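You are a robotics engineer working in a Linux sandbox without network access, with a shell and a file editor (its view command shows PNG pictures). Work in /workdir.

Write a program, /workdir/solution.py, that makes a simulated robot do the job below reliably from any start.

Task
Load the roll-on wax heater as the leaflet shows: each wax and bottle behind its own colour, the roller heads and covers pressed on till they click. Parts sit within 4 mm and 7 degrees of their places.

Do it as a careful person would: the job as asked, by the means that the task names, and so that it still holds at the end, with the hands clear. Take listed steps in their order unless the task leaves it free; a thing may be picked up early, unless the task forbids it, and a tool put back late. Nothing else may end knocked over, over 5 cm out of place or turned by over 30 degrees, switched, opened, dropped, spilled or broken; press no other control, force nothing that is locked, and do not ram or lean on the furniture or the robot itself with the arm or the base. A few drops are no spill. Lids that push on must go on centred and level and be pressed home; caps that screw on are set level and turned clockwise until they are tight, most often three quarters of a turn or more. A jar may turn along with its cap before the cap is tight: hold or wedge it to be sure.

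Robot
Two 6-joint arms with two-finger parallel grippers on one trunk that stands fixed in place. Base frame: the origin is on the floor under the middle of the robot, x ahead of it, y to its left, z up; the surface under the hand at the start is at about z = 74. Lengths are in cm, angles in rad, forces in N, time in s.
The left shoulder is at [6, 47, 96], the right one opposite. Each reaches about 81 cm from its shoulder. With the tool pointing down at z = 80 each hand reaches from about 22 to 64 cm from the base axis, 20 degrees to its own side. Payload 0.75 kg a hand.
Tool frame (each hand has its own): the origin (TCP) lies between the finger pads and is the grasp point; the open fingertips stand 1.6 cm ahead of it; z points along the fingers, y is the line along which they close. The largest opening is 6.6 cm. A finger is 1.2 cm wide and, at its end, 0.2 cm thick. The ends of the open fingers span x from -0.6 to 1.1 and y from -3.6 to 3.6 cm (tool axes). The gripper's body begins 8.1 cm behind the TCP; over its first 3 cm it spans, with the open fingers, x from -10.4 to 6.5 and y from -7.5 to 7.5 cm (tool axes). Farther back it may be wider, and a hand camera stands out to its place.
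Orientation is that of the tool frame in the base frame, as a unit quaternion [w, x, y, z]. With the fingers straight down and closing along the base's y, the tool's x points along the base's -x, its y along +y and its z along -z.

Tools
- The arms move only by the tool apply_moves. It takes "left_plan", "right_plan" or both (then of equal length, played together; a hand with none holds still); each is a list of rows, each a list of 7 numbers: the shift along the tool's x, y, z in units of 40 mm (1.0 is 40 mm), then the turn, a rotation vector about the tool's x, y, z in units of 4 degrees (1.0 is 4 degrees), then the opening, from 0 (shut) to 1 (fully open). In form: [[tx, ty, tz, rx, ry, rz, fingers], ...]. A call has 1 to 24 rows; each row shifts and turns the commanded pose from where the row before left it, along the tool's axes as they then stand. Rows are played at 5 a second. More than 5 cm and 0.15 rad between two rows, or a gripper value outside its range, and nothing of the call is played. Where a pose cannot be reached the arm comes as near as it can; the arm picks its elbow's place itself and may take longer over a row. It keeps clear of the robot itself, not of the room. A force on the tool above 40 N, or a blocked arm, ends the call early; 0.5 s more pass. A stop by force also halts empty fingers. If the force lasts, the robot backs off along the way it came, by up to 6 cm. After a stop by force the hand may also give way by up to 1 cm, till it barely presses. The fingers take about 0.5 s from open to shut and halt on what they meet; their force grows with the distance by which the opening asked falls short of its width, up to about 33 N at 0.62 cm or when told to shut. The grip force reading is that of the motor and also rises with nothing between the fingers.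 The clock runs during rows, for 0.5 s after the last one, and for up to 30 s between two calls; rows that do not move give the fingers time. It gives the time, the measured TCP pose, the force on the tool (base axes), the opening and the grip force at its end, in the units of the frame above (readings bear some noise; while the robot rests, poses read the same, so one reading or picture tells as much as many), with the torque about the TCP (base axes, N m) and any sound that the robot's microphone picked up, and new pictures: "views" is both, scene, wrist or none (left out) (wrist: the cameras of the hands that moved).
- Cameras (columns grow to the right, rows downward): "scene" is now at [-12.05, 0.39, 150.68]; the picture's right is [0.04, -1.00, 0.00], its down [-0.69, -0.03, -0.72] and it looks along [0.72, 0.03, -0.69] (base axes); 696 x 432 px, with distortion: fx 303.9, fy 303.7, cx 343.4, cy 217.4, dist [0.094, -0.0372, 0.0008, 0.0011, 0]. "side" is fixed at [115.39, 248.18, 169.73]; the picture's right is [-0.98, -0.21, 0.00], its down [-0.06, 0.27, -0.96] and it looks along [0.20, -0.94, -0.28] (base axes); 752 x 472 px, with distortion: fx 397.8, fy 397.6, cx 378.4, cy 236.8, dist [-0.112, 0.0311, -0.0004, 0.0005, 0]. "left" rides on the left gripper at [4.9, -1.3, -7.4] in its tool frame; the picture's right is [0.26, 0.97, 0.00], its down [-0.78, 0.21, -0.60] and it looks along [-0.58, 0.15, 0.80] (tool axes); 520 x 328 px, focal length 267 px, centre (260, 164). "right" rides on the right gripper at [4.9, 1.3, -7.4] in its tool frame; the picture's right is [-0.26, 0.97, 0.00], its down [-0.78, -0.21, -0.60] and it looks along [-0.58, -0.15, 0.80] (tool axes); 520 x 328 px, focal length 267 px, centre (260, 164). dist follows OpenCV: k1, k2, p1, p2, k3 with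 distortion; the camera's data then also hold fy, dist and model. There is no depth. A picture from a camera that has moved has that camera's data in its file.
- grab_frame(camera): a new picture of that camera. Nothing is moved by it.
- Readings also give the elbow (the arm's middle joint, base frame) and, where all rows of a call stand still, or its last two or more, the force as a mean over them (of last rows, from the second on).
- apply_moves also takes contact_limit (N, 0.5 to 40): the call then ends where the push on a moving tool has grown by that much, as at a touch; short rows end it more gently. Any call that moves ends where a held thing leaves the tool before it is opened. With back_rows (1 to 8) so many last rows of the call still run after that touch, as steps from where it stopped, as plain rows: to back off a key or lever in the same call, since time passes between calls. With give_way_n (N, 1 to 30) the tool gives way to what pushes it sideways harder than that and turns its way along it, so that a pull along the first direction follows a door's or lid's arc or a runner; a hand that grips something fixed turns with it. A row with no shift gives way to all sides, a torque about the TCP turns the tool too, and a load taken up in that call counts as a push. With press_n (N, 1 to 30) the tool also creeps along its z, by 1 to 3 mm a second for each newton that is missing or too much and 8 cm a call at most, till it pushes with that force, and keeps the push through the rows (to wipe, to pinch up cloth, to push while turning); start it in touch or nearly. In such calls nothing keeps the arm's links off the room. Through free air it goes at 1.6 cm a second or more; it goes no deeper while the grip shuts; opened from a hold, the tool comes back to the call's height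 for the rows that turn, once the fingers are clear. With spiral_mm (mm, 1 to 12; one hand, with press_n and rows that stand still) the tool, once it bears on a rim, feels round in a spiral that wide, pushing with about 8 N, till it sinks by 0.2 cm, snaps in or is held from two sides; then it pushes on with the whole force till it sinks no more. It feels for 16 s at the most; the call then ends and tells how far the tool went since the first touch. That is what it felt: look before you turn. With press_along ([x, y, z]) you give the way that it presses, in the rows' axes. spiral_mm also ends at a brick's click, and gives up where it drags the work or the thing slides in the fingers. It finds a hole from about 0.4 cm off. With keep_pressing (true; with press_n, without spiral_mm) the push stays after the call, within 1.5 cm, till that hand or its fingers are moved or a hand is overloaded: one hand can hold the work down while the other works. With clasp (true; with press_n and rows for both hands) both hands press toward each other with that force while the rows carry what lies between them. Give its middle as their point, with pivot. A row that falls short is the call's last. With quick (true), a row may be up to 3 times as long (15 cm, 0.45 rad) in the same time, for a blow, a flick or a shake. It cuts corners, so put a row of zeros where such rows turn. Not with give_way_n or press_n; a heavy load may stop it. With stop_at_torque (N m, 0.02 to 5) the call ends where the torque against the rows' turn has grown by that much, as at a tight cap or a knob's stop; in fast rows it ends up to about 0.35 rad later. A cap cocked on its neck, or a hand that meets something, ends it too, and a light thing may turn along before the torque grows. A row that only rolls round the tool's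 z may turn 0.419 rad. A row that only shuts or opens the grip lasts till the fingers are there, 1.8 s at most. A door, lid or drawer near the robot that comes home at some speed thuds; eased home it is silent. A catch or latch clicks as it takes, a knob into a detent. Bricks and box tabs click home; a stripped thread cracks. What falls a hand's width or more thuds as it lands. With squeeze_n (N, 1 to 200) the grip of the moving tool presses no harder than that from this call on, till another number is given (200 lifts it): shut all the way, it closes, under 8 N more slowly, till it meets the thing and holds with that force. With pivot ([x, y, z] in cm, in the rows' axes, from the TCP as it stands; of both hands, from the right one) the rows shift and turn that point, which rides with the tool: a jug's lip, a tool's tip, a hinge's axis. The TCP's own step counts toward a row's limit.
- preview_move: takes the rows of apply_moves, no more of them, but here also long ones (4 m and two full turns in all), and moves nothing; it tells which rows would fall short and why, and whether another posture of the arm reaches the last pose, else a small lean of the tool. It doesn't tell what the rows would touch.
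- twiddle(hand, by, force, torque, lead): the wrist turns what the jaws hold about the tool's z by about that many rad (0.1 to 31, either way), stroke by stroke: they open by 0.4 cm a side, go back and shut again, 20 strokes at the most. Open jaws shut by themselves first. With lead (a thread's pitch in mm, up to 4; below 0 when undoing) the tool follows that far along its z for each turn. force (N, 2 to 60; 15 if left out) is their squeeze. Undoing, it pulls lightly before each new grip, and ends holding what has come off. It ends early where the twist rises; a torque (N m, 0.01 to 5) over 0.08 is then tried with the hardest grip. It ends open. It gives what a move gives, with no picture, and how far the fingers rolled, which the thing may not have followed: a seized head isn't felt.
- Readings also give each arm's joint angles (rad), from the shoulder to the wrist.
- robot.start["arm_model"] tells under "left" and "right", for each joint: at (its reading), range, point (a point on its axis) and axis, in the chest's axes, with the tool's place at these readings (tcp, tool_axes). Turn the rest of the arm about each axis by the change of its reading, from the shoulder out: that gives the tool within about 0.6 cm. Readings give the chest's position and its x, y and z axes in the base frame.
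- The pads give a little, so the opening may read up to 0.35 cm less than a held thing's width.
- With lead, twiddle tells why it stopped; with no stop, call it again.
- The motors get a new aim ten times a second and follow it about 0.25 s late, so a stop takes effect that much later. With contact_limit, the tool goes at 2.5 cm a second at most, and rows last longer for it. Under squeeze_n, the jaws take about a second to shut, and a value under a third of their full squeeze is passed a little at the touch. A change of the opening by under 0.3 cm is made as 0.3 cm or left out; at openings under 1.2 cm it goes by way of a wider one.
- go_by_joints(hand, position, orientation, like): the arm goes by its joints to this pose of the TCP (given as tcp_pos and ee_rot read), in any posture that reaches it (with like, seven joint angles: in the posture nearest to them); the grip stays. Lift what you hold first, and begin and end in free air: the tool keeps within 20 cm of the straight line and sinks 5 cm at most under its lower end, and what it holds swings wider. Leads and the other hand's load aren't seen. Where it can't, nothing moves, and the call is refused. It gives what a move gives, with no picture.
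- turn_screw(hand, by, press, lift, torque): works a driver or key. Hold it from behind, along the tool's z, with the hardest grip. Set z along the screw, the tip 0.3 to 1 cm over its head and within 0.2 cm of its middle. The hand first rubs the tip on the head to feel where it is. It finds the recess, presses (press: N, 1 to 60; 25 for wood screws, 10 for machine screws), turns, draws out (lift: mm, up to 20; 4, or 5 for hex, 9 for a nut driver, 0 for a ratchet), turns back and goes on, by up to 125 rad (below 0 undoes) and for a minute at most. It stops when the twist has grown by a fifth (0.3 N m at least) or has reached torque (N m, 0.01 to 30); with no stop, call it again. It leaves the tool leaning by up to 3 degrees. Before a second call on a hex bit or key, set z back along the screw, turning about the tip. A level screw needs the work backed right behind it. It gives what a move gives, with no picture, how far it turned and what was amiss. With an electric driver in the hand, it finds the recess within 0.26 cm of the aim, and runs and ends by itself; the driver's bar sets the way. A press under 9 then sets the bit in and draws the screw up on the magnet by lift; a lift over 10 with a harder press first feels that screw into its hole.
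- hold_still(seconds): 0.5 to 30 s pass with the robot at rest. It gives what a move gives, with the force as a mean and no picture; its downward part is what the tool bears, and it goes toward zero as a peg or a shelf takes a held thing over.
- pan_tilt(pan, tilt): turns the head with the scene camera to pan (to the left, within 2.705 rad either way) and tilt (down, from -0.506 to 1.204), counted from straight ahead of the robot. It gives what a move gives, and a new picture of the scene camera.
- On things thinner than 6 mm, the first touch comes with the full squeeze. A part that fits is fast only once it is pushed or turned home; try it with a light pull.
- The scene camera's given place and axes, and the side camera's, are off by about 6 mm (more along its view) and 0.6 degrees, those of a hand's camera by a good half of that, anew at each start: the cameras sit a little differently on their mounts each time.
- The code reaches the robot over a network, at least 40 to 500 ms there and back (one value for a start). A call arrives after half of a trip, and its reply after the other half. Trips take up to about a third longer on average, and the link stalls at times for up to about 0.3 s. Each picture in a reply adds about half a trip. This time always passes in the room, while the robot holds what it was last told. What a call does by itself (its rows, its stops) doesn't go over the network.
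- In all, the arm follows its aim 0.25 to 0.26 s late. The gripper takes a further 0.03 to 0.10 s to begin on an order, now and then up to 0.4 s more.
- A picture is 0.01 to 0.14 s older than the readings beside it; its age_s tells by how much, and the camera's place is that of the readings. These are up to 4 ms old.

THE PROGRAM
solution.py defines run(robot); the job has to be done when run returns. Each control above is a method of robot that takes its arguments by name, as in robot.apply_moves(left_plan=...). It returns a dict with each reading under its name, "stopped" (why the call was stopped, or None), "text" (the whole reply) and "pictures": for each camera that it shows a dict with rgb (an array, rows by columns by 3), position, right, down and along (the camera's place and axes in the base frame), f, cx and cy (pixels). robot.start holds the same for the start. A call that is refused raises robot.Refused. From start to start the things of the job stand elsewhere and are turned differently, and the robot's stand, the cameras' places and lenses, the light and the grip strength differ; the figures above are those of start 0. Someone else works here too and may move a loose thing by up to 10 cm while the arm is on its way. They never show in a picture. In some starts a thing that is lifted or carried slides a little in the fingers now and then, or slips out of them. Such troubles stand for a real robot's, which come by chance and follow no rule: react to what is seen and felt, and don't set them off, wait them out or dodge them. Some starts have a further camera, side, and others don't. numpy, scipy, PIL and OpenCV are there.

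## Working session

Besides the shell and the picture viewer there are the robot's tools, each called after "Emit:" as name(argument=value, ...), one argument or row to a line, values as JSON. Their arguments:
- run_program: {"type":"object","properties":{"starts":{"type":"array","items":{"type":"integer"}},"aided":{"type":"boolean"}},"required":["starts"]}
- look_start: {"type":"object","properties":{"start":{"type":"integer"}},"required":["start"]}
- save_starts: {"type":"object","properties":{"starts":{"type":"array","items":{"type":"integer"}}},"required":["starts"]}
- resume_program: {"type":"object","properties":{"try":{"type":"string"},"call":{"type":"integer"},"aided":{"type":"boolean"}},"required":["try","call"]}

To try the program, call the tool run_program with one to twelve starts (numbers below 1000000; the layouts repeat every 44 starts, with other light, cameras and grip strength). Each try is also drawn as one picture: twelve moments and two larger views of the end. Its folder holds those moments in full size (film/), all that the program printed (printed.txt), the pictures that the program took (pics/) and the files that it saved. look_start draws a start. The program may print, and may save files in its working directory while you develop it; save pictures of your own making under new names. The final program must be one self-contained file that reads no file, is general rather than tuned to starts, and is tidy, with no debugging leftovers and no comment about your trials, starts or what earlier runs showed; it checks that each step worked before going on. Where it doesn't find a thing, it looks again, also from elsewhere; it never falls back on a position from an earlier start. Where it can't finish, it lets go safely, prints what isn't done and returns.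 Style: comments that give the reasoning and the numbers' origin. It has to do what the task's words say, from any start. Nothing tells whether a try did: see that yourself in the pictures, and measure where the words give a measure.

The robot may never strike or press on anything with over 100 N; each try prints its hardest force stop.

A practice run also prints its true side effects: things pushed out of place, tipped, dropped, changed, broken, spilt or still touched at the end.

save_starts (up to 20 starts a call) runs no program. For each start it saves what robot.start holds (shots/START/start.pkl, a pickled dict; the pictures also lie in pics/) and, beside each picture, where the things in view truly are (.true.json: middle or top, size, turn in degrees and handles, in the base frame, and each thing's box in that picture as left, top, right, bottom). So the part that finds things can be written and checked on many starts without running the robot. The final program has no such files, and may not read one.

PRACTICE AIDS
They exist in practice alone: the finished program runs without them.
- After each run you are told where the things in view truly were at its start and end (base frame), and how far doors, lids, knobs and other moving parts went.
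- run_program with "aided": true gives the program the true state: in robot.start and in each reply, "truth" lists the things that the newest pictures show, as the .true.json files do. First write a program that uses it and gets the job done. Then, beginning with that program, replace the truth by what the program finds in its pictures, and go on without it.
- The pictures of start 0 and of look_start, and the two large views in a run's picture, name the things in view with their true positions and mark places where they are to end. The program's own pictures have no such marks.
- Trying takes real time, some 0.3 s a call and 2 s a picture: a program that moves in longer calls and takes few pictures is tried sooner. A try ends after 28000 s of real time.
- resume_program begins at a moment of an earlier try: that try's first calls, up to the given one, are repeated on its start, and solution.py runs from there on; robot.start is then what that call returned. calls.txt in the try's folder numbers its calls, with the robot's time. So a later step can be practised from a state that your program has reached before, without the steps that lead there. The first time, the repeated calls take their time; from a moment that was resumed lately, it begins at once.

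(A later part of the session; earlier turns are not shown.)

View /workdir/tmp/a.png

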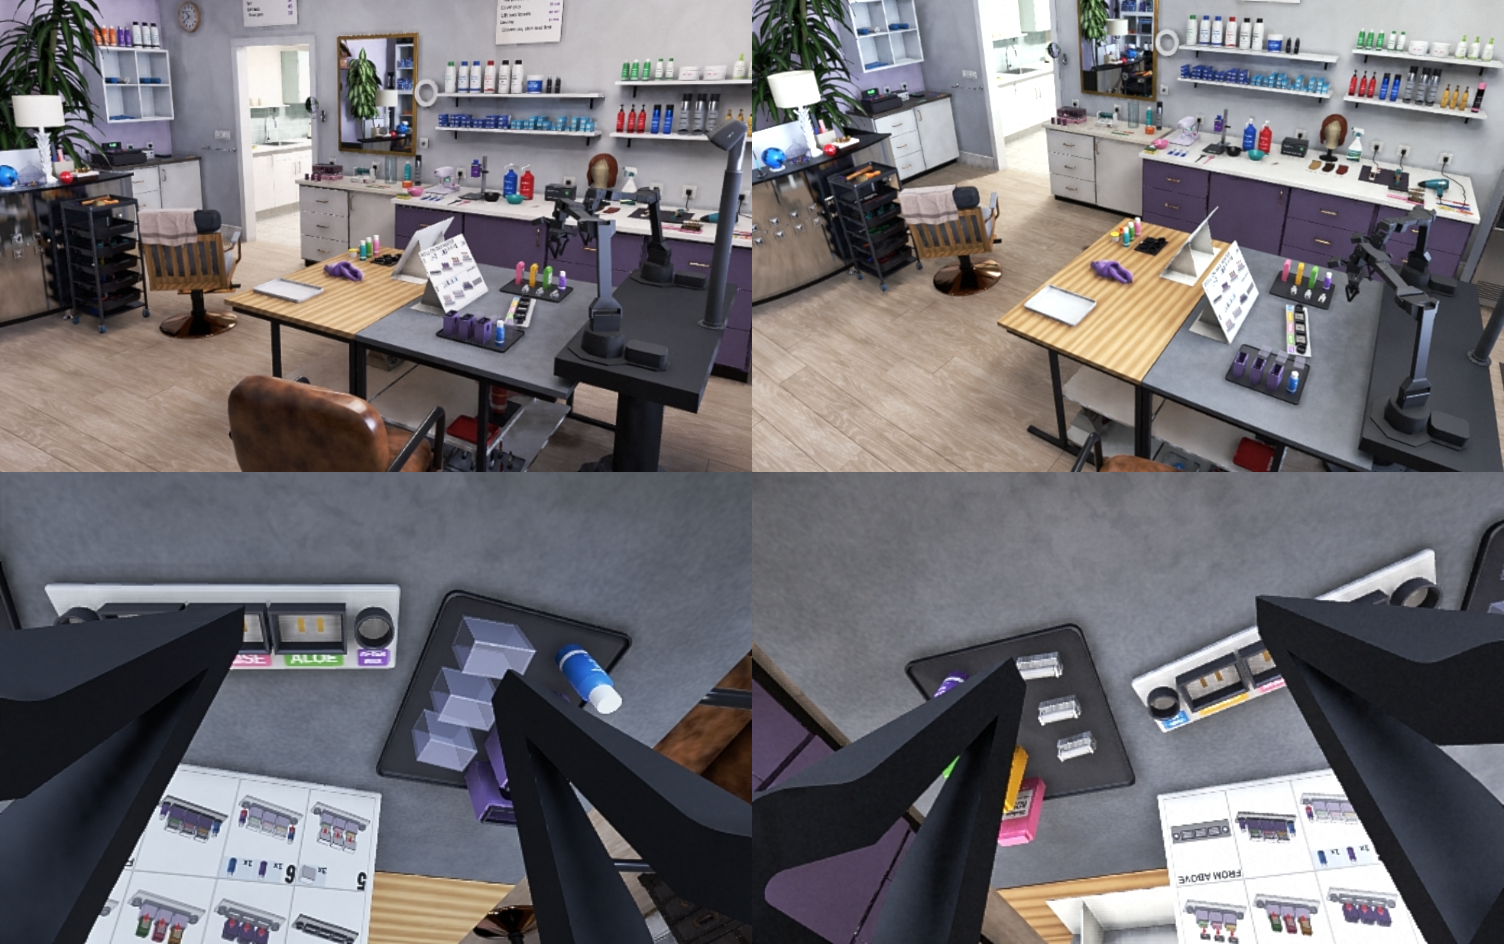

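```bash
cd /workdir && cat src/a_geom.py src/b_shapes.py src/b_parts.py
```

```text
import copy
import itertools
import re
from collections import Counter
from contextlib import contextmanager, suppress
from functools import cached_property, lru_cache, partial

import cv2
import numpy as np
from scipy.spatial.transform import Rotation

# ---------------------------------------------------------------- geometry
# Lengths are cm and angles degrees unless a name or comment says otherwise.
EX, EY, EZ = np.eye(3)


def unit(v):
    return v / np.maximum(np.linalg.norm(v, axis=-1, keepdims=True), 1e-12)


def turn(axis, degrees):
    return Rotation.from_rotvec(np.radians(degrees) * unit(np.asarray(axis, float))).as_matrix()


def rotvec(R):
    return Rotation.from_matrix(R).as_rotvec()


def wrap(degrees, period=360.0):
    return (degrees + period / 2) % period - period / 2


class Pose:
    """A rigid placement: rotation matrix R and position p."""

    def __init__(self, p=(0, 0, 0), R=np.eye(3)):
        self.p, self.R = np.array(p, float), np.array(R, float)

    def __mul__(self, other):
        return Pose(self.p + self.R @ other.p, self.R @ other.R)

    def inverse(self):
        return Pose(-self.R.T @ self.p, self.R.T)

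    def carry(self, points):
        return np.asarray(points, float) @ self.R.T + self.p

    def shifted(self, shift):
        return Pose(self.p + shift, self.R)

    def moved(self, twist):
        """Turned about its own origin by twist[:3] (rad), shifted by twist[3:]; base axes."""
        return Pose(self.p + twist[3:], Rotation.from_rotvec(twist[:3]).as_matrix() @ self.R)

    def twist_from(self, other):
        return np.r_[rotvec(self.R @ other.R.T), self.p - other.p]

    @property
    def yaw(self):
        return np.degrees(np.arctan2(self.R[1, 0], self.R[0, 0]))

    @property
    def lean(self):
        return np.degrees(np.arccos(np.clip(self.R[2, 2], -1, 1)))


def standing(x, y, z, yaw):
    return Pose((x, y, z), turn(EZ, yaw))


def sigmas(lean, yaw, across, height):
    """Standard deviations of a twist from those of lean, yaw (degrees), place and height."""
    return np.r_[np.radians([lean, lean, yaw]), across, across, height]


# ------------------------------------------------------------------ shapes
COLOURS = ("blue", "honey", "rose", "aloe", "purple", "pale", "dull", "lilac", "mauve")


class Shape:
    """What a thing shows to a camera: its edges, and the convex blocks that hide what is behind.

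    The origin is the middle of the foot, x runs along the length and z is up. Each edge sample
    has a direction and a contrast: +1 where the side given by `side` is the brighter one, -1
    where it is the darker one, 0 where that depends on light and background."""

    def __init__(self, size, clear=False, hand=False, spacing=0.6, falls=((EX, 90), (EY, 90))):
        self.samples, self.blocks, self.rods, self.spots = [], [], [], []
        self.size, self.clear, self.hand, self.spacing = np.array(size, float), clear, hand, spacing
        self.round = size[0] == size[1]
        # The attitudes in which it can rest: standing, and turned over as `falls` tells.
        self.rests = [np.eye(3)] + [turn(*fall) for fall in falls]

    def line(self, a, b, side=(0, 0, 0), contrast=0, weight=1.0, margin=0.25):
        a, b = np.array(a, float), np.array(b, float)
        length = np.linalg.norm(b - a)
        count = max(1, int(round((length - 2 * margin) / self.spacing)))
        for s in margin + (np.arange(count) + 0.5) / count * (length - 2 * margin):
            self.samples.append(np.r_[a + (b - a) * s / length, (b - a) / length, side, contrast, weight])

    def rectangle(self, size, z, at=(0, 0), **edge):
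        corners = [np.array([at[0] + i * size[0] / 2, at[1] + j * size[1] / 2, z])
                   for i, j in ((-1, -1), (1, -1), (1, 1), (-1, 1))]
        for a, b in zip(corners, corners[1:] + corners[:1]):
            self.line(a, b, side=np.cross(EZ, unit(b - a)), **edge)

    def uprights(self, size, low, high, at=(0, 0), **edge):
        for i in (-1, 1):
            for j in (-1, 1):
                x, y = at[0] + i * size[0] / 2, at[1] + j * size[1] / 2
                self.line((x, y, low), (x, y, high), **edge)

    def circle(self, radius, z, at=(0, 0), side=None, contrast=0, weight=1.0):
        for a in np.linspace(0, 2 * np.pi, int(2 * np.pi * radius / self.spacing), endpoint=False):
            out = np.array([np.cos(a), np.sin(a), 0])
            self.samples.append(np.r_[(*at, z) + radius * out, np.cross(EZ, out), side or -out, contrast, weight])

    def block(self, size, low, high, at=(0, 0)):
        self.blocks.append((at[0], at[1], size[0] / 2, size[1] / 2, low, high, False))

    def rod(self, a, b, radius):
        self.rods.append((np.array(a, float), np.array(b, float), radius))

    def cylinder(self, radius, low, high, at=(0, 0)):
        self.rod((*at, low), (*at, high), radius)
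        self.blocks.append((at[0], at[1], radius, radius, low, high, True))

    def paint(self, colour, xs, ys, zs):
        """Marks a grid of points on the surface as having this colour."""
        self.spots += [(x, y, z, COLOURS.index(colour)) for x in xs for y in ys for z in zs]

    def box(self, size, low, high, at=(0, 0), **edge):
        self.block(size, low, high, at)
        self.rectangle(size, low, at, **edge)
        self.rectangle(size, high, at, **edge)
        self.uprights(size, low, high, at, **edge)

    def walls(self, outer, inner, low, high, at=(0, 0)):
        for s in (-1, 1):
            self.block(((outer[0] - inner[0]) / 2, outer[1]), low, high,
                       (at[0] + s * (outer[0] + inner[0]) / 4, at[1]))
            self.block((outer[0], (outer[1] - inner[1]) / 2), low, high,
                       (at[0], at[1] + s * (outer[1] + inner[1]) / 4))

    def include(self, other, at):
        self.samples += list(other.samples + np.r_[at, np.zeros(8)])
        self.blocks += list(other.blocks + (at[0], at[1], 0, 0, at[2], at[2], 0))
        self.spots += list(other.spots + (*at, 0))
        self.rods += [(a + at, b + at, radius) for a, b, radius in other.rods]

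    def finish(self):
        self.samples = np.array(self.samples, float).reshape(-1, 11)
        self.blocks = np.array(self.blocks, float).reshape(-1, 7)
        self.spots = np.array(self.spots, float).reshape(-1, 4)
        return self

    @cached_property
    def hull(self):
        """Points along the edges of the blocks, at most 1.5 cm apart."""
        points = []
        for x, y, half_x, half_y, low, high, is_round in self.blocks:
            half = np.array([half_x, half_y, (high - low) / 2])
            lattice = np.array(list(itertools.product(*(np.linspace(-1, 1, 2 + int(h / 0.75)) for h in half))))
            lattice = lattice[(np.abs(lattice) == 1).sum(1) >= 2]
            if is_round:
                lattice[:, :2] = unit(lattice[:, :2])
            points.append(lattice * half + (x, y, (low + high) / 2))
        return np.vstack(points)

    def resting(self, R, place):
        """The pose in this attitude with the middle over `place` and the lowest point level with it."""
        x, y, _ = R[:, 2] * self.size[2] / 2
        return Pose(place - np.array([x, y, (self.hull @ R[2]).min()]), R)

    def distance(self, points):
        """From the nearest of these points (own axes) to the nearest block."""
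        b = self.blocks
        flat = np.abs(points[:, None, :2] - b[:, :2])
        level = np.where(b[:, 6], np.maximum(np.linalg.norm(flat, axis=2) - b[:, 2], 0),
                         np.linalg.norm(np.maximum(flat - b[:, 2:4], 0), axis=2))
        height = np.maximum(np.maximum(b[:, 4] - points[:, 2:], points[:, 2:] - b[:, 5]), 0)
        return np.hypot(level, height).min()

    def edges(self, eye):
        """The edge samples, with the outlines of round parts as seen from `eye` (own axes)."""
        rows = [self.samples]
        for a, b, radius in self.rods:
            axis = unit(b - a)
            towards = eye - a - axis * (axis @ (eye - a))
            cos = min(radius / max(np.linalg.norm(towards), 1e-6), 1)
            steps = np.arange(0.4, np.linalg.norm(b - a) - 0.3, self.spacing)[:, None]
            for s in (-1, 1):
                out = cos * unit(towards) + s * np.sqrt(1 - cos ** 2) * np.cross(axis, unit(towards))
                rows.append(np.c_[a + radius * out + steps * axis,
                                  np.tile(np.r_[axis, -out, 0, 1], (len(steps), 1))])
        return np.vstack(rows)

    def hides(self, eye, points):
        """Which points lie behind a block as seen from `eye` (all in own axes).

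        The blocks count 0.3 mm smaller, so that a point on a near edge is not hidden by them."""
        hidden = np.zeros(len(points), bool)
        if not len(self.blocks) or not len(points):
            return hidden
        b = self.blocks
        ray = points - eye
        ray = np.where(np.abs(ray) < 1e-9, 1e-9, ray)[:, None]
        low = np.c_[b[:, :2] - b[:, 2:4], b[:, 4]] + 0.03
        high = np.c_[b[:, :2] + b[:, 2:4], b[:, 5]] - 0.03
        t0, t1 = (low - eye) / ray, (high - eye) / ray
        enter, leave = np.minimum(t0, t1).max(2), np.maximum(t0, t1).min(2)
        for k in np.flatnonzero(b[:, 6]):
            d, o = ray[:, 0, :2], eye[:2] - b[k, :2]
            a, mid = (d * d).sum(1), -d @ o
            square = mid ** 2 - a * (o @ o - (b[k, 2] - 0.03) ** 2)
            root = np.sqrt(np.maximum(square, 0))
            enter[:, k] = np.maximum(enter[:, k], (mid - root) / a)
            leave[:, k] = np.where(square > 0, np.minimum(leave[:, k], (mid + root) / a), -1)
        return ((enter < leave) & (enter < 1) & (leave > 0)).any(1)



# ------------------------------------------------------------------- parts
# All sizes were measured by fitting these models to close pictures from the hand cameras.
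TABLE, TRAY = 74.0, 74.4
AREA = np.array([[19, -58, 70], [76, 60, 80]])
WAXES = ("honey", "rose", "aloe")
PLATE, RIM, FLOOR = 1.35, 3.35, 0.55
SOCKETS = {"honey": (-8.0, 0.76), "rose": (0.0, 0.76), "aloe": (8.0, 0.76)}
RINGS = {"blue": (-14.6, 0.76), "purple": (14.6, 0.76)}


def dock_shape(load=()):
    """The dock, as one with the shapes that stand on it at the given places."""
    s = Shape((34.5, 9.8, RIM))
    for shape, foot in load:
        if not shape.clear:
            s.include(shape, foot)
    s.block((34.2, 9.5), 0, PLATE - 0.1)
    s.rectangle((34.4, 9.7), PLATE - 0.1, contrast=1, weight=0.3, margin=0.8)
    outer, inner, chamfer = (7.57, 4.92), (6.56, 3.97), (6.96, 4.25)
    for colour, at in SOCKETS.items():
        s.walls(outer, inner, PLATE, RIM - 0.25, at)
        s.walls(outer, chamfer, PLATE, RIM, at)
        s.rectangle(outer, PLATE, at, contrast=-1)
        s.rectangle(outer, RIM, at, weight=0.7)
        s.uprights(outer, PLATE, RIM, at, weight=0.7)
        s.rectangle(inner, PLATE, at, contrast=1)
        s.rectangle(chamfer, RIM, at, weight=0.3)
        s.rectangle((6.57, 2.18), PLATE, (at[0], -3.2), margin=0.4)
        s.paint(colour, at[0] + np.linspace(-2.8, 2.8, 5), (-4.0, -2.4), [PLATE])
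    for colour, at in RINGS.items():
        s.cylinder(2.03, PLATE, RIM, at)
        s.circle(2.03, PLATE, at, contrast=-1)
        s.circle(2.03, RIM, at, weight=0.7)
        s.rectangle((3.56, 2.18), PLATE, (at[0], -3.2), margin=0.4)
        s.paint(colour, at[0] + np.array([-1.4, -1.2, 1.2, 1.4]), (-3.8, -2.6), [PLATE])
    return s.finish()


def piece_shape():
    s = Shape((6.4, 3.8, 8.5), falls=((EX, 90), (EY, 90), (EX, 180)))
    s.box((6.4, 3.8), 0, 7.8)
    s.walls((5.8, 3.16), (5.1, 2.5), 7.7, 8.2)
    s.walls((5.8, 3.16), (5.5, 2.86), 7.7, 8.5)
    for size, z, weight in (((5.8, 3.16), 7.8, 0.7), ((5.8, 3.16), 8.5, 0.7), ((5.1, 2.5), 7.8, 0.7), ((5.1, 2.5), 8.2, 0.4)):
        s.rectangle(size, z, weight=weight)
    s.uprights((5.8, 3.16), 7.8, 8.5, weight=0.7)
    # The window is an oval.
    oval = [(0, 4.0), (0.63, 4.27), (0.89, 4.9), (0.89, 5.9), (0.63, 6.53), (0, 6.8)]
    for y, k, (a, b) in itertools.product((-1.9, 1.9), (-1, 1), itertools.pairwise(oval)):
        s.line((k * a[0], y, a[1]), (k * b[0], y, b[1]), side=(k * (b[1] - a[1]), 0, a[0] - b[0]), contrast=1, margin=0)
    s.paint("mauve", (-2.4, 2.4), (-1.9, 1.9), (2.6, 4.8, 7))
    s.paint("purple", (-3.2, 3.2), (-1, 1), (2.6, 4.8, 7))
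    s.paint("purple", (-1.2, 0, 1.2), (-0.5, 0.5), [7.8])
    return s.finish()


def cartridge_shape(colour):
    s = Shape((5.0, 2.4, 10.6))
    s.box((5.0, 2.4), 0, 9.8)
    s.box((4.2, 1.56), 9.8, 10.42, weight=0.5)
    s.rectangle((4.09, 1.24), 10.6, weight=0.5)
    s.block((4.09, 1.24), 10.42, 10.6)
    for y in (-1.2, 1.2):
        for k, z in ((-1, 2.6), (1, 7.45)):
            s.line((k * 2.03, y, 2.6), (k * 2.03, y, 7.45), side=(-k, 0, 0), contrast=1)
            s.line((-2.03, y, z), (2.03, y, z), side=(0, 0, -k), contrast=1)
    s.paint(colour, (-1.8, 0, 1.8), (-1.2, 1.2), (0.7, 8, 9.3))
    s.paint(colour, (-2.5, 2.5), (-0.6, 0.6), (1, 5, 9))
    s.paint(colour, (-1.5, 0, 1.5), [0], [10.6])
    return s.finish()


def head_shape():
    s = Shape((5.0, 2.4, 2.8), falls=((EX, 111), (EY, 90), (EX, 175)))
    s.box((5.0, 2.4), 0, 1.38)
    s.rectangle((4.25, 1.62), 0, contrast=-1)
    s.rod((-2.2, 0, 2.14), (2.2, 0, 2.14), 0.66)
    s.block((4.6, 0.9), 1.38, 2.6)
    for x in (-2.5, 2.5):
        s.block((0.25, 1.38), 1.38, 2.68, (x * 0.95, 0))
        s.line((x, -0.69, 2.68), (x, 0.69, 2.68))
        for y in (-0.69, 0.69):
            s.line((x, y, 1.38), (x, y, 2.68))
    s.paint("pale", (-1.8, 0, 1.8), (-1.2, 1.2), [0.7])
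    s.paint("pale", (-1.8, 0, 1.8), [0], [2.7])
    s.paint("dull", (-3.4, 3.4), (-0.8, 0.8), [0.6])
    s.paint("dull", (-1.2, 1.2), (-2.2, 2.2), [0])
    return s.finish()


def cover_shape():
    s = Shape((6.4, 3.8, 5.85), clear=True)
    s.box((6.4, 3.8), 0, 5.85)
    s.paint("lilac", (-2.4, 0, 2.4), (-1.2, 1.2), [5.85])
    s.paint("lilac", (-2.4, 2.4), (-1.9, 1.9), (1, 4))
    s.paint("lilac", (-3.2, 3.2), [0], (1, 4))
    return s.finish()


def bottle_shape(colour):
    s = Shape((3.2, 3.2, 9.45), falls=((EX, 90),))
    s.cylinder(1.62, 0, 6.6)
    s.block((2, 2), 6.6, 7.5)
    s.cylinder(1.15, 7.5, 9.4)
    for z in (7.5, 9.4):
        s.circle(1.15, z)
    for z, side in ((1.35, 1), (1.95, -1)):
        s.circle(1.62, z, side=(0, 0, side), contrast=1)
    s.circle(1.52, 0.05, weight=0.5)
    s.paint(colour, (-1.62, 1.62), [0], (2.5, 4, 6))
    s.paint(colour, [0], (-1.62, 1.62), (2.5, 4, 6))
    s.paint("pale", (-0.5, 0.5), (-0.5, 0.5), [9.4])
    return s.finish()


def finger_corners(width, side, z):
    """The section of a finger at the tool's z: it is a wedge that widens toward the hand."""
    back = 1.7 - z
    return [(x, side * (width / 2 + y), z)
            for x in (-0.3 - 0.3 * back, 0.95 + 0.25 * back) for y in (0, 0.2 + 0.42 * back)]


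def fingertip(R, width=0):
    """The lowest corner of the fingertips, from the TCP of a tool that is turned like this."""
    return min((R @ corner for side in (-1, 1) for corner in finger_corners(width, side, 1.7)), key=lambda c: c[2])


def block_shape(size):
    s = Shape(size)
    s.block(size[:2], 0, size[2])
    return s.finish()


@lru_cache
def gripper_shape(width):
    """The hand as blocks: fingers in steps, their rail, the brackets across it, the motor."""
    s = Shape((21, 15, -20), hand=True)
    for side in (-1, 1):
        for high, low in itertools.pairwise((1.7, 0.6, -0.6, -1.8, -3.2, -5, -8.1)):
            corners = np.array(finger_corners(width, side, max((low + high) / 2 - 0.2, -5.5)))[:, :2]
            s.block(np.ptp(corners, axis=0), low, high, corners.mean(0))
    s.block((6.4, 15), -11.1, -8.1)
    s.block((16.9, 5.4), -12.5, -8.1, (-1.95, 0))
    s.block((7.5, 7.5), -20, -11.1)
    return s.finish()


def finger_outline():
    """The edges of the open fingers as their own camera sees them against a lighter ground."""
    s = Shape((0, 0, 0), spacing=0.25)
    for k in (-1, 1):
        near, far = (0.84, k * 3.3, 1.62), (-0.17, k * 3.3, 1.58)
        s.line(near, far, side=(0, k, 0), contrast=-1, margin=0.1)
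        s.line(far, (-1.89, k * 3.74, -3.5), side=(0, k, 0), contrast=-1, margin=0.1)
        s.line(near, (1.99, k * 5.66, -3.95), side=(-1, 0, 0), contrast=-1, margin=0.1)
    return s.finish()
```

```bash
cd /workdir && cat src/c_view.py
```

```text
# ------------------------------------------------------------------ vision
# Middle and half width of the hues (degrees) of the first five COLOURS, measured on the parts.
HUES = ((205, 22), (42, 17), (335, 22), (105, 30), (270, 24))


class View:
    """One picture. `frame` is the tool (or head camera) it was taken from; a fit corrects it."""

    def __init__(self, picture, frame, spread):
        self.rgb = picture["rgb"]
        self.image = self.rgb.astype(np.float32)
        self.height, self.width = self.rgb.shape[:2]
        self.focal = np.array([picture["f"], picture.get("fy", picture["f"])])
        # The given centre counts from the picture's corner, an array's index from a pixel's middle.
        self.centre = np.array([picture["cx"], picture["cy"]]) - 0.5
        self.dist = np.array(picture.get("dist", np.zeros(5)), float)
        axes = Rotation.from_matrix(np.array([picture[k] for k in ("right", "down", "along")]).T)
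        self.read = frame
        self.mount = frame.inverse() * Pose(picture["position"], axes.as_matrix())
        self.frame = self.prior = frame
        self.spread, self.reductions = spread, {}
        self.free = np.ones((self.height, self.width), bool)

    @property
    def camera(self):
        return self.frame * self.mount

    @property
    def inner(self):
        """The free pixels without the picture's border, which stands for all that lies outside."""
        return np.pad(self.free[1:-1, 1:-1], 1)

    def reduced(self, distance):
        """This view with pixels of about 1.5 mm at that distance, if its own are much finer."""
        k = int(np.clip(round(0.15 * self.focal[0] / distance), 1, 3))
        if k not in self.reductions:
            small = copy.copy(self)
            small.__dict__.pop("edge_maps", None), small.__dict__.pop("colour_maps", None)
            small.height, small.width = self.height // k, self.width // k
            small.image = cv2.resize(self.image[:small.height * k, :small.width * k],
                                     (small.width, small.height), interpolation=cv2.INTER_AREA)
            small.free = self.free[k // 2::k, k // 2::k][:small.height, :small.width]
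            small.focal, small.centre = self.focal / k, (self.centre + 0.5) / k - 0.5
            self.reductions[k] = small
        self.reductions[k].frame = self.frame
        return self.reductions[k]

    def project(self, points):
        """Pixels and depths of points in the base frame."""
        local = self.camera.inverse().carry(points)
        xy = local[..., :2] / np.maximum(local[..., 2:], 0.1)
        if self.dist.any():
            k1, k2, p1, p2, k3 = self.dist[:5]
            x, y = xy[..., 0], xy[..., 1]
            r2 = np.minimum(x * x + y * y, 2.5)
            scale = 1 + r2 * (k1 + r2 * (k2 + r2 * k3))
            xy = np.stack([x * scale + 2 * p1 * x * y + p2 * (r2 + 2 * x * x),
                           y * scale + p1 * (r2 + 2 * y * y) + 2 * p2 * x * y], -1)
        return xy * self.focal + self.centre, local[..., 2]

    def slopes(self, points):
        """How the pixels change with the points: one 2 x 3 matrix each."""
        pixels, _ = self.project(points)
        return np.stack([self.project(points + 0.01 * e)[0] - pixels for e in np.eye(3)], -1) / 0.01

    def ground(self, pixels, z):
        """Where the rays of these pixels meet the level z."""
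        flat = (np.asarray(pixels, float).reshape(-1, 1, 2) - self.centre) / self.focal
        xy = cv2.undistortPoints(flat, np.eye(3), self.dist).reshape(-1, 2)
        camera = self.camera
        rays = np.c_[xy, np.ones(len(xy))] @ camera.R.T
        return camera.p + rays * ((z - camera.p[2]) / rays[:, 2:])

    def sees(self, pixels, depth, margin=3):
        """Which projected points are inside the picture and clear of the hand's own fingers."""
        x, y = np.round(pixels[..., 0]).astype(int), np.round(pixels[..., 1]).astype(int)
        inside = (depth > 2) & (x >= margin) & (y >= margin) \
            & (x < self.width - margin) & (y < self.height - margin)
        return inside & self.free[np.clip(y, 0, self.height - 1), np.clip(x, 0, self.width - 1)]

    def patch(self, points):
        """The pixels within the outline of these points."""
        mask = np.zeros((self.height, self.width), np.uint8)
        pixels = np.clip(self.project(points)[0], -5000, 5000).round().astype(np.int32)
        return cv2.fillConvexPoly(mask, cv2.convexHull(pixels), 1)

    @cached_property
    def edge_maps(self):
        """For each of 16 directions, how much like an edge across it each pixel's surroundings are."""
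        smooth = cv2.GaussianBlur(self.image, (0, 0), 0.9)
        gx, gy = (cv2.Sobel(smooth, cv2.CV_32F, dx, 1 - dx) / 8 for dx in (1, 0))
        xx, yy, xy = (cv2.GaussianBlur(m.mean(2), (0, 0), 0.7) for m in (gx * gx, gy * gy, gx * gy))
        strength = np.hypot(xx - yy, 2 * xy)
        angle = 0.5 * np.arctan2(2 * xy, xx - yy)
        # Strong and faint edges count alike from 3 grey levels a pixel on; only ridges count.
        ridge = strength / np.maximum(cv2.dilate(strength, np.ones((3, 3), np.uint8)), 1e-3)
        edge = strength / (strength + 3.0 ** 2) * ridge ** 2
        maps = []
        for k in range(16):
            match = edge * np.cos(angle - k * np.pi / 16) ** 24
            match = cv2.GaussianBlur(cv2.dilate(match, np.ones((3, 3), np.uint8)), (0, 0), 1.2)
            # Print and clutter have edges everywhere, which is no evidence of this one.
            maps.append(match - 0.7 * cv2.blur(match, (25, 25)))
        return np.array(maps) * self.inner

    @cached_property
    def colour_maps(self):
        """For each of COLOURS, how much like it each pixel is (0 to 1)."""
        smooth = cv2.GaussianBlur(self.image, (0, 0), 0.7)
        glare = smooth.max(2) > 248
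        # The table and the fingers are grey and fill most of a picture: they give the colour cast.
        plain = smooth[::4, ::4].reshape(-1, 3) + 1
        plain = plain[(np.ptp(plain, axis=1) < 0.3 * plain.max(1)) & (plain.max(1) > 40) & (plain.max(1) < 235)]
        if len(plain):
            smooth = smooth / np.median(plain / plain.mean(1, keepdims=True), 0).astype(np.float32)
        hue, saturation, value = cv2.split(cv2.cvtColor(smooth, cv2.COLOR_RGB2HSV))
        vivid = np.clip((saturation - 0.12) / 0.12, 0, 1) * np.clip((saturation * value - 10) / 10, 0, 1)
        # Glare clips the strongest channel, which shifts a hue by up to 20 degrees.
        maps = [vivid * np.maximum(np.clip(inside / 8 + 0.5, 0, 1), 0.7 * glare * (inside > -20))
                for inside in (width - np.abs(wrap(hue - middle)) for middle, width in HUES)]
        # Pale is brighter than the table, or than the ground around it where that is a dark tray.
        around = cv2.medianBlur(np.clip(value, 0, 255).astype(np.uint8), 41)
        level = np.clip(around, 50, max(np.median(value), 50))
        pale = (1 - vivid) * np.clip((value / level - 1.05) / 0.35, 0, 1)
        maps += [pale, 1 - pale]
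        # The clear covers only tint what is behind them: green falls 2 to 15 % short of red and blue.
        red, green, blue = cv2.split(smooth)
        tint = ((red + blue) / 2 - green) / (value + 10)
        lilac = np.clip(np.minimum(tint - 0.01, 0.2 - tint) / 0.025, 0, 1) * (blue > green)
        # Where they mirror a lamp they are white instead.
        maps.append(np.maximum(lilac, 0.7 * pale))
        # The broad face of a hand piece is purple, but washed out like that where it is turned up.
        maps.append(np.maximum(maps[COLOURS.index("purple")], 0.8 * np.maximum(lilac, pale)))
        return np.array(maps, np.float32) * self.inner

    def sample(self, pixels, image=None):
        """Interpolated values at an array of pixels."""
        image = self.image if image is None else image
        flat = pixels.reshape(len(pixels), -1, 2).astype(np.float32)
        values = cv2.remap(image, flat[..., 0], flat[..., 1], cv2.INTER_CUBIC,
                           borderMode=cv2.BORDER_REPLICATE)
        return values.reshape(pixels.shape[:-1] + image.shape[2:])


class Body:
    """A shape with its present best pose, and how far that may be off (None: taken as it is)."""

    def __init__(self, shape, pose, spread=None):
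        self.shape, self.pose, self.prior, self.spread = shape, pose, pose, spread
        self.astray = False

    @property
    def middle(self):
        return self.pose.carry((0, 0, self.shape.size[2] / 2))

    @property
    def corners(self):
        return self.pose.carry(self.shape.size * list(itertools.product((-0.5, 0.5), (-0.5, 0.5), (0, 1))))


def gap(movers, obstacles, enough=5.0):
    """The least distance between two sets of bodies, or `enough` if it is more."""
    for a, b in itertools.product(movers, obstacles):
        reach = (np.linalg.norm(a.shape.size) + np.linalg.norm(b.shape.size)) / 2
        if np.linalg.norm(a.middle - b.middle) < reach + enough:
            enough = min(enough, *(x.shape.distance((x.pose.inverse() * y.pose).carry(y.shape.hull))
                                   for x, y in ((a, b), (b, a))))
    return enough


def in_sight(eye, points, owner, bodies):
    """Which points of `owner` no body hides. Clear plastic hides only its own far edges."""
    keep = np.ones(len(points), bool)
    for body in bodies:
        back = body.pose.inverse()
        # A hand hides nothing from its own camera beyond what that picture's mask covers.
        if (body is owner or not body.shape.clear) and not (body.shape.hand and np.linalg.norm(back.carry(eye)) < 11):
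            keep[keep] = ~body.shape.hides(back.carry(eye), back.carry(points[keep]))
    return keep


class Trace:
    """The edges of one body that one view can see, and the picture's steps across them."""
    STEP = 0.5

    def __init__(self, view, body, bodies):
        self.view, self.body = view, body
        eye = view.camera.p
        rows = body.shape.edges(body.pose.inverse().carry(eye))
        points = body.pose.carry(rows[:, :3])
        keep = view.sees(*view.project(points))
        self.index = np.flatnonzero(keep)
        rows, points = rows[keep], points[keep]
        keep = in_sight(eye, points, body, bodies)
        rows, points, self.index = rows[keep], points[keep], self.index[keep]
        slopes = view.slopes(points)
        along = np.einsum("nij,nj->ni", slopes, rows[:, 3:6] @ body.pose.R.T)
        side = np.einsum("nij,nj->ni", slopes, rows[:, 6:9] @ body.pose.R.T)
        self.local = rows[:, :3]
        self.pixels = view.project(points)[0]
        self.length = np.linalg.norm(along, axis=1) * body.shape.spacing
        self.along = unit(along)
        self.normal = self.along[:, ::-1] * (1, -1)
        self.contrast = rows[:, 9] * np.sign((side * self.normal).sum(1))
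        # A sample that is foreshortened to a few pixels tells less than a long one.
        self.weight = rows[:, 10] * np.clip(self.length / 6, 0, 1)

    def __len__(self):
        return len(self.local)

    def search(self, reach):
        """Finds the steps of colour within `reach` pixels of each sample, to a part of a pixel."""
        offsets = np.arange(-reach - 1.5, reach + 1.51, self.STEP)
        taps = np.linspace(-0.5, 0.5, 5)[:, None] * np.clip(self.length, 3, 12)[:, None, None]
        grid = self.pixels[:, None, None] + taps[:, :, None] * self.along[:, None, None] \
            + offsets[:, None] * self.normal[:, None, None]
        profile = self.view.sample(grid).mean(1)
        change = (profile[:, 3:] + profile[:, 2:-1] - profile[:, 1:-2] - profile[:, :-3]) / 2
        bright = change.mean(2)
        strength = np.sqrt((change ** 2).mean(2))
        left, mid, right = strength[:, :-2], strength[:, 1:-1], strength[:, 2:]
        peak = (mid > left) & (mid >= right) & (bright[:, 1:-1] * self.contrast[:, None] >= 0)
        between = 0.5 * (left - right) / np.minimum(left - 2 * mid + right, -1e-6)
        self.found = (offsets[2:-3] + self.STEP / 2) + self.STEP * np.clip(between, -0.5, 0.5)
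        # Grain gives steps of some 3 grey levels; beside a strong step, a weak one is its halo.
        nearby = cv2.dilate(mid, np.ones((1, 11), np.uint8))
        self.belief = peak * mid ** 2 / (mid ** 2 + 7.0 ** 2) * (mid / np.maximum(nearby, 1e-3)) ** 2

    def misfit(self, blur):
        """For each sample: how far the likeliest step lies from the model's edge, and its worth."""
        points = self.body.pose.carry(self.local)
        at = ((self.view.project(points)[0] - self.pixels) * self.normal).sum(1)
        miss = self.found - at[:, None]
        odds = self.belief * np.exp(-0.5 * (miss / blur) ** 2)
        total = odds.sum(1)
        return points, (odds * miss).sum(1) / np.maximum(total, 1e-9), total / (total + 0.15)


def fit(views, bodies, screens=(), blurs=(3, 2, 1.3, 0.8)):
    """Moves the views and the free bodies till the model's edges lie on the pictures' steps.

    Gauss-Newton on all twists at once, each held to its prior by its spread. `blurs` is how many
    pixels a step may lie off in each round; `screens` only hide.
    Leaves on each body `shown`, the amount of its visible edges, and `support`, the share found."""
    free = [b for b in bodies if b.spread is not None]
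    slot = {id(x): slice(6 * k, 6 * k + 6) for k, x in enumerate(list(views) + free)}
    stiffness = np.concatenate([1 / x.spread ** 2 for x in list(views) + free])
    traces = []

    def add(view, body, points, slopes, miss, weight):
        J = np.zeros((len(miss), len(stiffness)))
        J[:, slot[id(view)]] = -np.c_[np.cross(points - view.frame.p, slopes), slopes]
        if body.spread is not None:
            J[:, slot[id(body)]] = np.c_[np.cross(points - body.pose.p, slopes), slopes]
        return J.T @ (J * weight[:, None]), J.T @ (weight * miss)

    for blur in blurs:
        traces = [t for t in (Trace(v, b, [*bodies, *screens]) for v in views for b in bodies) if len(t)]
        for t in traces:
            t.search(2.5 * blur + 1)
        for _ in range(4):
            A = np.diag(stiffness)
            b = -stiffness * np.concatenate([v.frame.twist_from(v.prior) for v in views]
                                            + [x.pose.twist_from(x.prior) for x in free])
            terms = []
            for t in traces:
                points, miss, worth = t.misfit(blur)
                slopes = np.einsum("ni,nij->nj", t.normal, t.view.slopes(points))
                # Neighbouring samples err together, so each counts as if it were 1.5 blurs off.
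                terms.append(add(t.view, t.body, points, slopes, miss, worth * t.weight / (1.5 * blur) ** 2))
            for dA, db in terms:
                A, b = A + dA, b + db
            step = np.linalg.solve(A, b)
            for v in views:
                v.frame = v.frame.moved(step[slot[id(v)]])
            for x in free:
                x.pose = x.pose.moved(step[slot[id(x)]])
    for body in bodies:
        mine = [t for t in traces if t.body is body]
        body.shown = sum(t.weight.sum() for t in mine)
        body.support = sum((t.misfit(0.7)[2] * t.weight).sum() for t in mine) / max(body.shown, 1e-9)


def merit(body):
    """A third of a fitted body's edge samples meet some step of the picture by chance."""
    return (body.support - 0.35) * body.shown


def look_up(view, maps, rows, shifts):
    """The weighted mean of the maps at points (rows: point, map's number, weight), for each shift."""
    rows = rows[::1 + len(rows) // 200]
    pixels = view.project((rows[:, :3] + shifts[:, None]).astype(np.float32))[0]
    x = np.clip(pixels[..., 0] + 0.5, 0, view.width - 1).astype(int)
    y = np.clip(pixels[..., 1] + 0.5, 0, view.height - 1).astype(int)
    return maps[rows[:, 3].astype(int), y, x] @ rows[:, 4] / max(rows[:, 4].sum(), 3)


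def scan(view, movers, bodies, shifts, least=0.0):
    """How well the picture shows the movers at each of these shifts: (edges, colours), 0 to 1.

    A sample that a shift takes out of sight counts as not found. Edges are looked up only where
    the colours reach the share `least` of their best, which saves most of the work."""
    eye = view.camera.p
    edges, colours = [], []
    for body in movers:
        t = Trace(view, body, bodies)
        direction = np.round(np.arctan2(t.normal[:, 1], t.normal[:, 0]) * 16 / np.pi).astype(int) % 16
        edges.append(np.c_[body.pose.carry(t.local), direction, t.weight])
        points = body.pose.carry(body.shape.spots[:, :3])
        keep = view.sees(*view.project(points)) & in_sight(eye, points, body, bodies)
        colours.append(np.c_[points, body.shape.spots[:, 3], np.ones(len(points))][keep])
    colours = look_up(view, view.colour_maps, np.vstack(colours), shifts)
    likely, scores = colours >= least * colours.max(), np.zeros(len(shifts))
    scores[likely] = look_up(view, view.edge_maps, np.vstack(edges), shifts[likely])
    return scores, colours


def grid(u, v, reach, step):
    """Shifts along the directions u and v, on a disc."""
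    ticks = np.arange(-int(reach / step), int(reach / step) + 1) * step
    a, b = (m.ravel() for m in np.meshgrid(ticks, ticks))
    keep = np.hypot(a, b) <= reach
    return a[keep, None] * u + b[keep, None] * v


def lock(view, bodies, screens=(), reach=2.0, rolls=(0, -2.5, 2.5, -5, 5), tries=2):
    """Corrects a view whose place is some cm and degrees off, against bodies taken as they are.

    `screens` only hide. Gives the share of the bodies' visible edges that the picture shows."""
    start, camera = view.frame, view.camera
    fixed = [Body(b.shape, b.pose) for b in bodies]
    distance = min(np.linalg.norm(b.middle - camera.p) for b in bodies)
    guesses = []
    for roll in rolls:
        view.frame = Pose(camera.p, turn(camera.R[:, 2], roll) @ camera.R) * view.mount.inverse()
        small = view.reduced(distance)
        shifts = grid(camera.R[:, 0], camera.R[:, 1], reach, 1.5 * distance / small.focal[0])
        edges, colours = scan(small, fixed, fixed + list(screens), shifts)
        best = np.argmax(edges + 0.5 * colours)
        guesses.append((edges[best] + 0.5 * colours[best], view.frame.shifted(-shifts[best])))
    results = []
    for _, view.frame in [(0, start), *sorted(guesses, key=lambda g: -g[0])[:tries]]:
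        fit([view], fixed, screens, (3.5, 2.5, 1.6, 1.0))
        found = sum(b.support * b.shown for b in fixed)
        results.append((sum(map(merit, fixed)), found / max(sum(b.shown for b in fixed), 5), view.frame))
    _, support, view.frame = max(results, key=lambda r: r[0])
    return support
```

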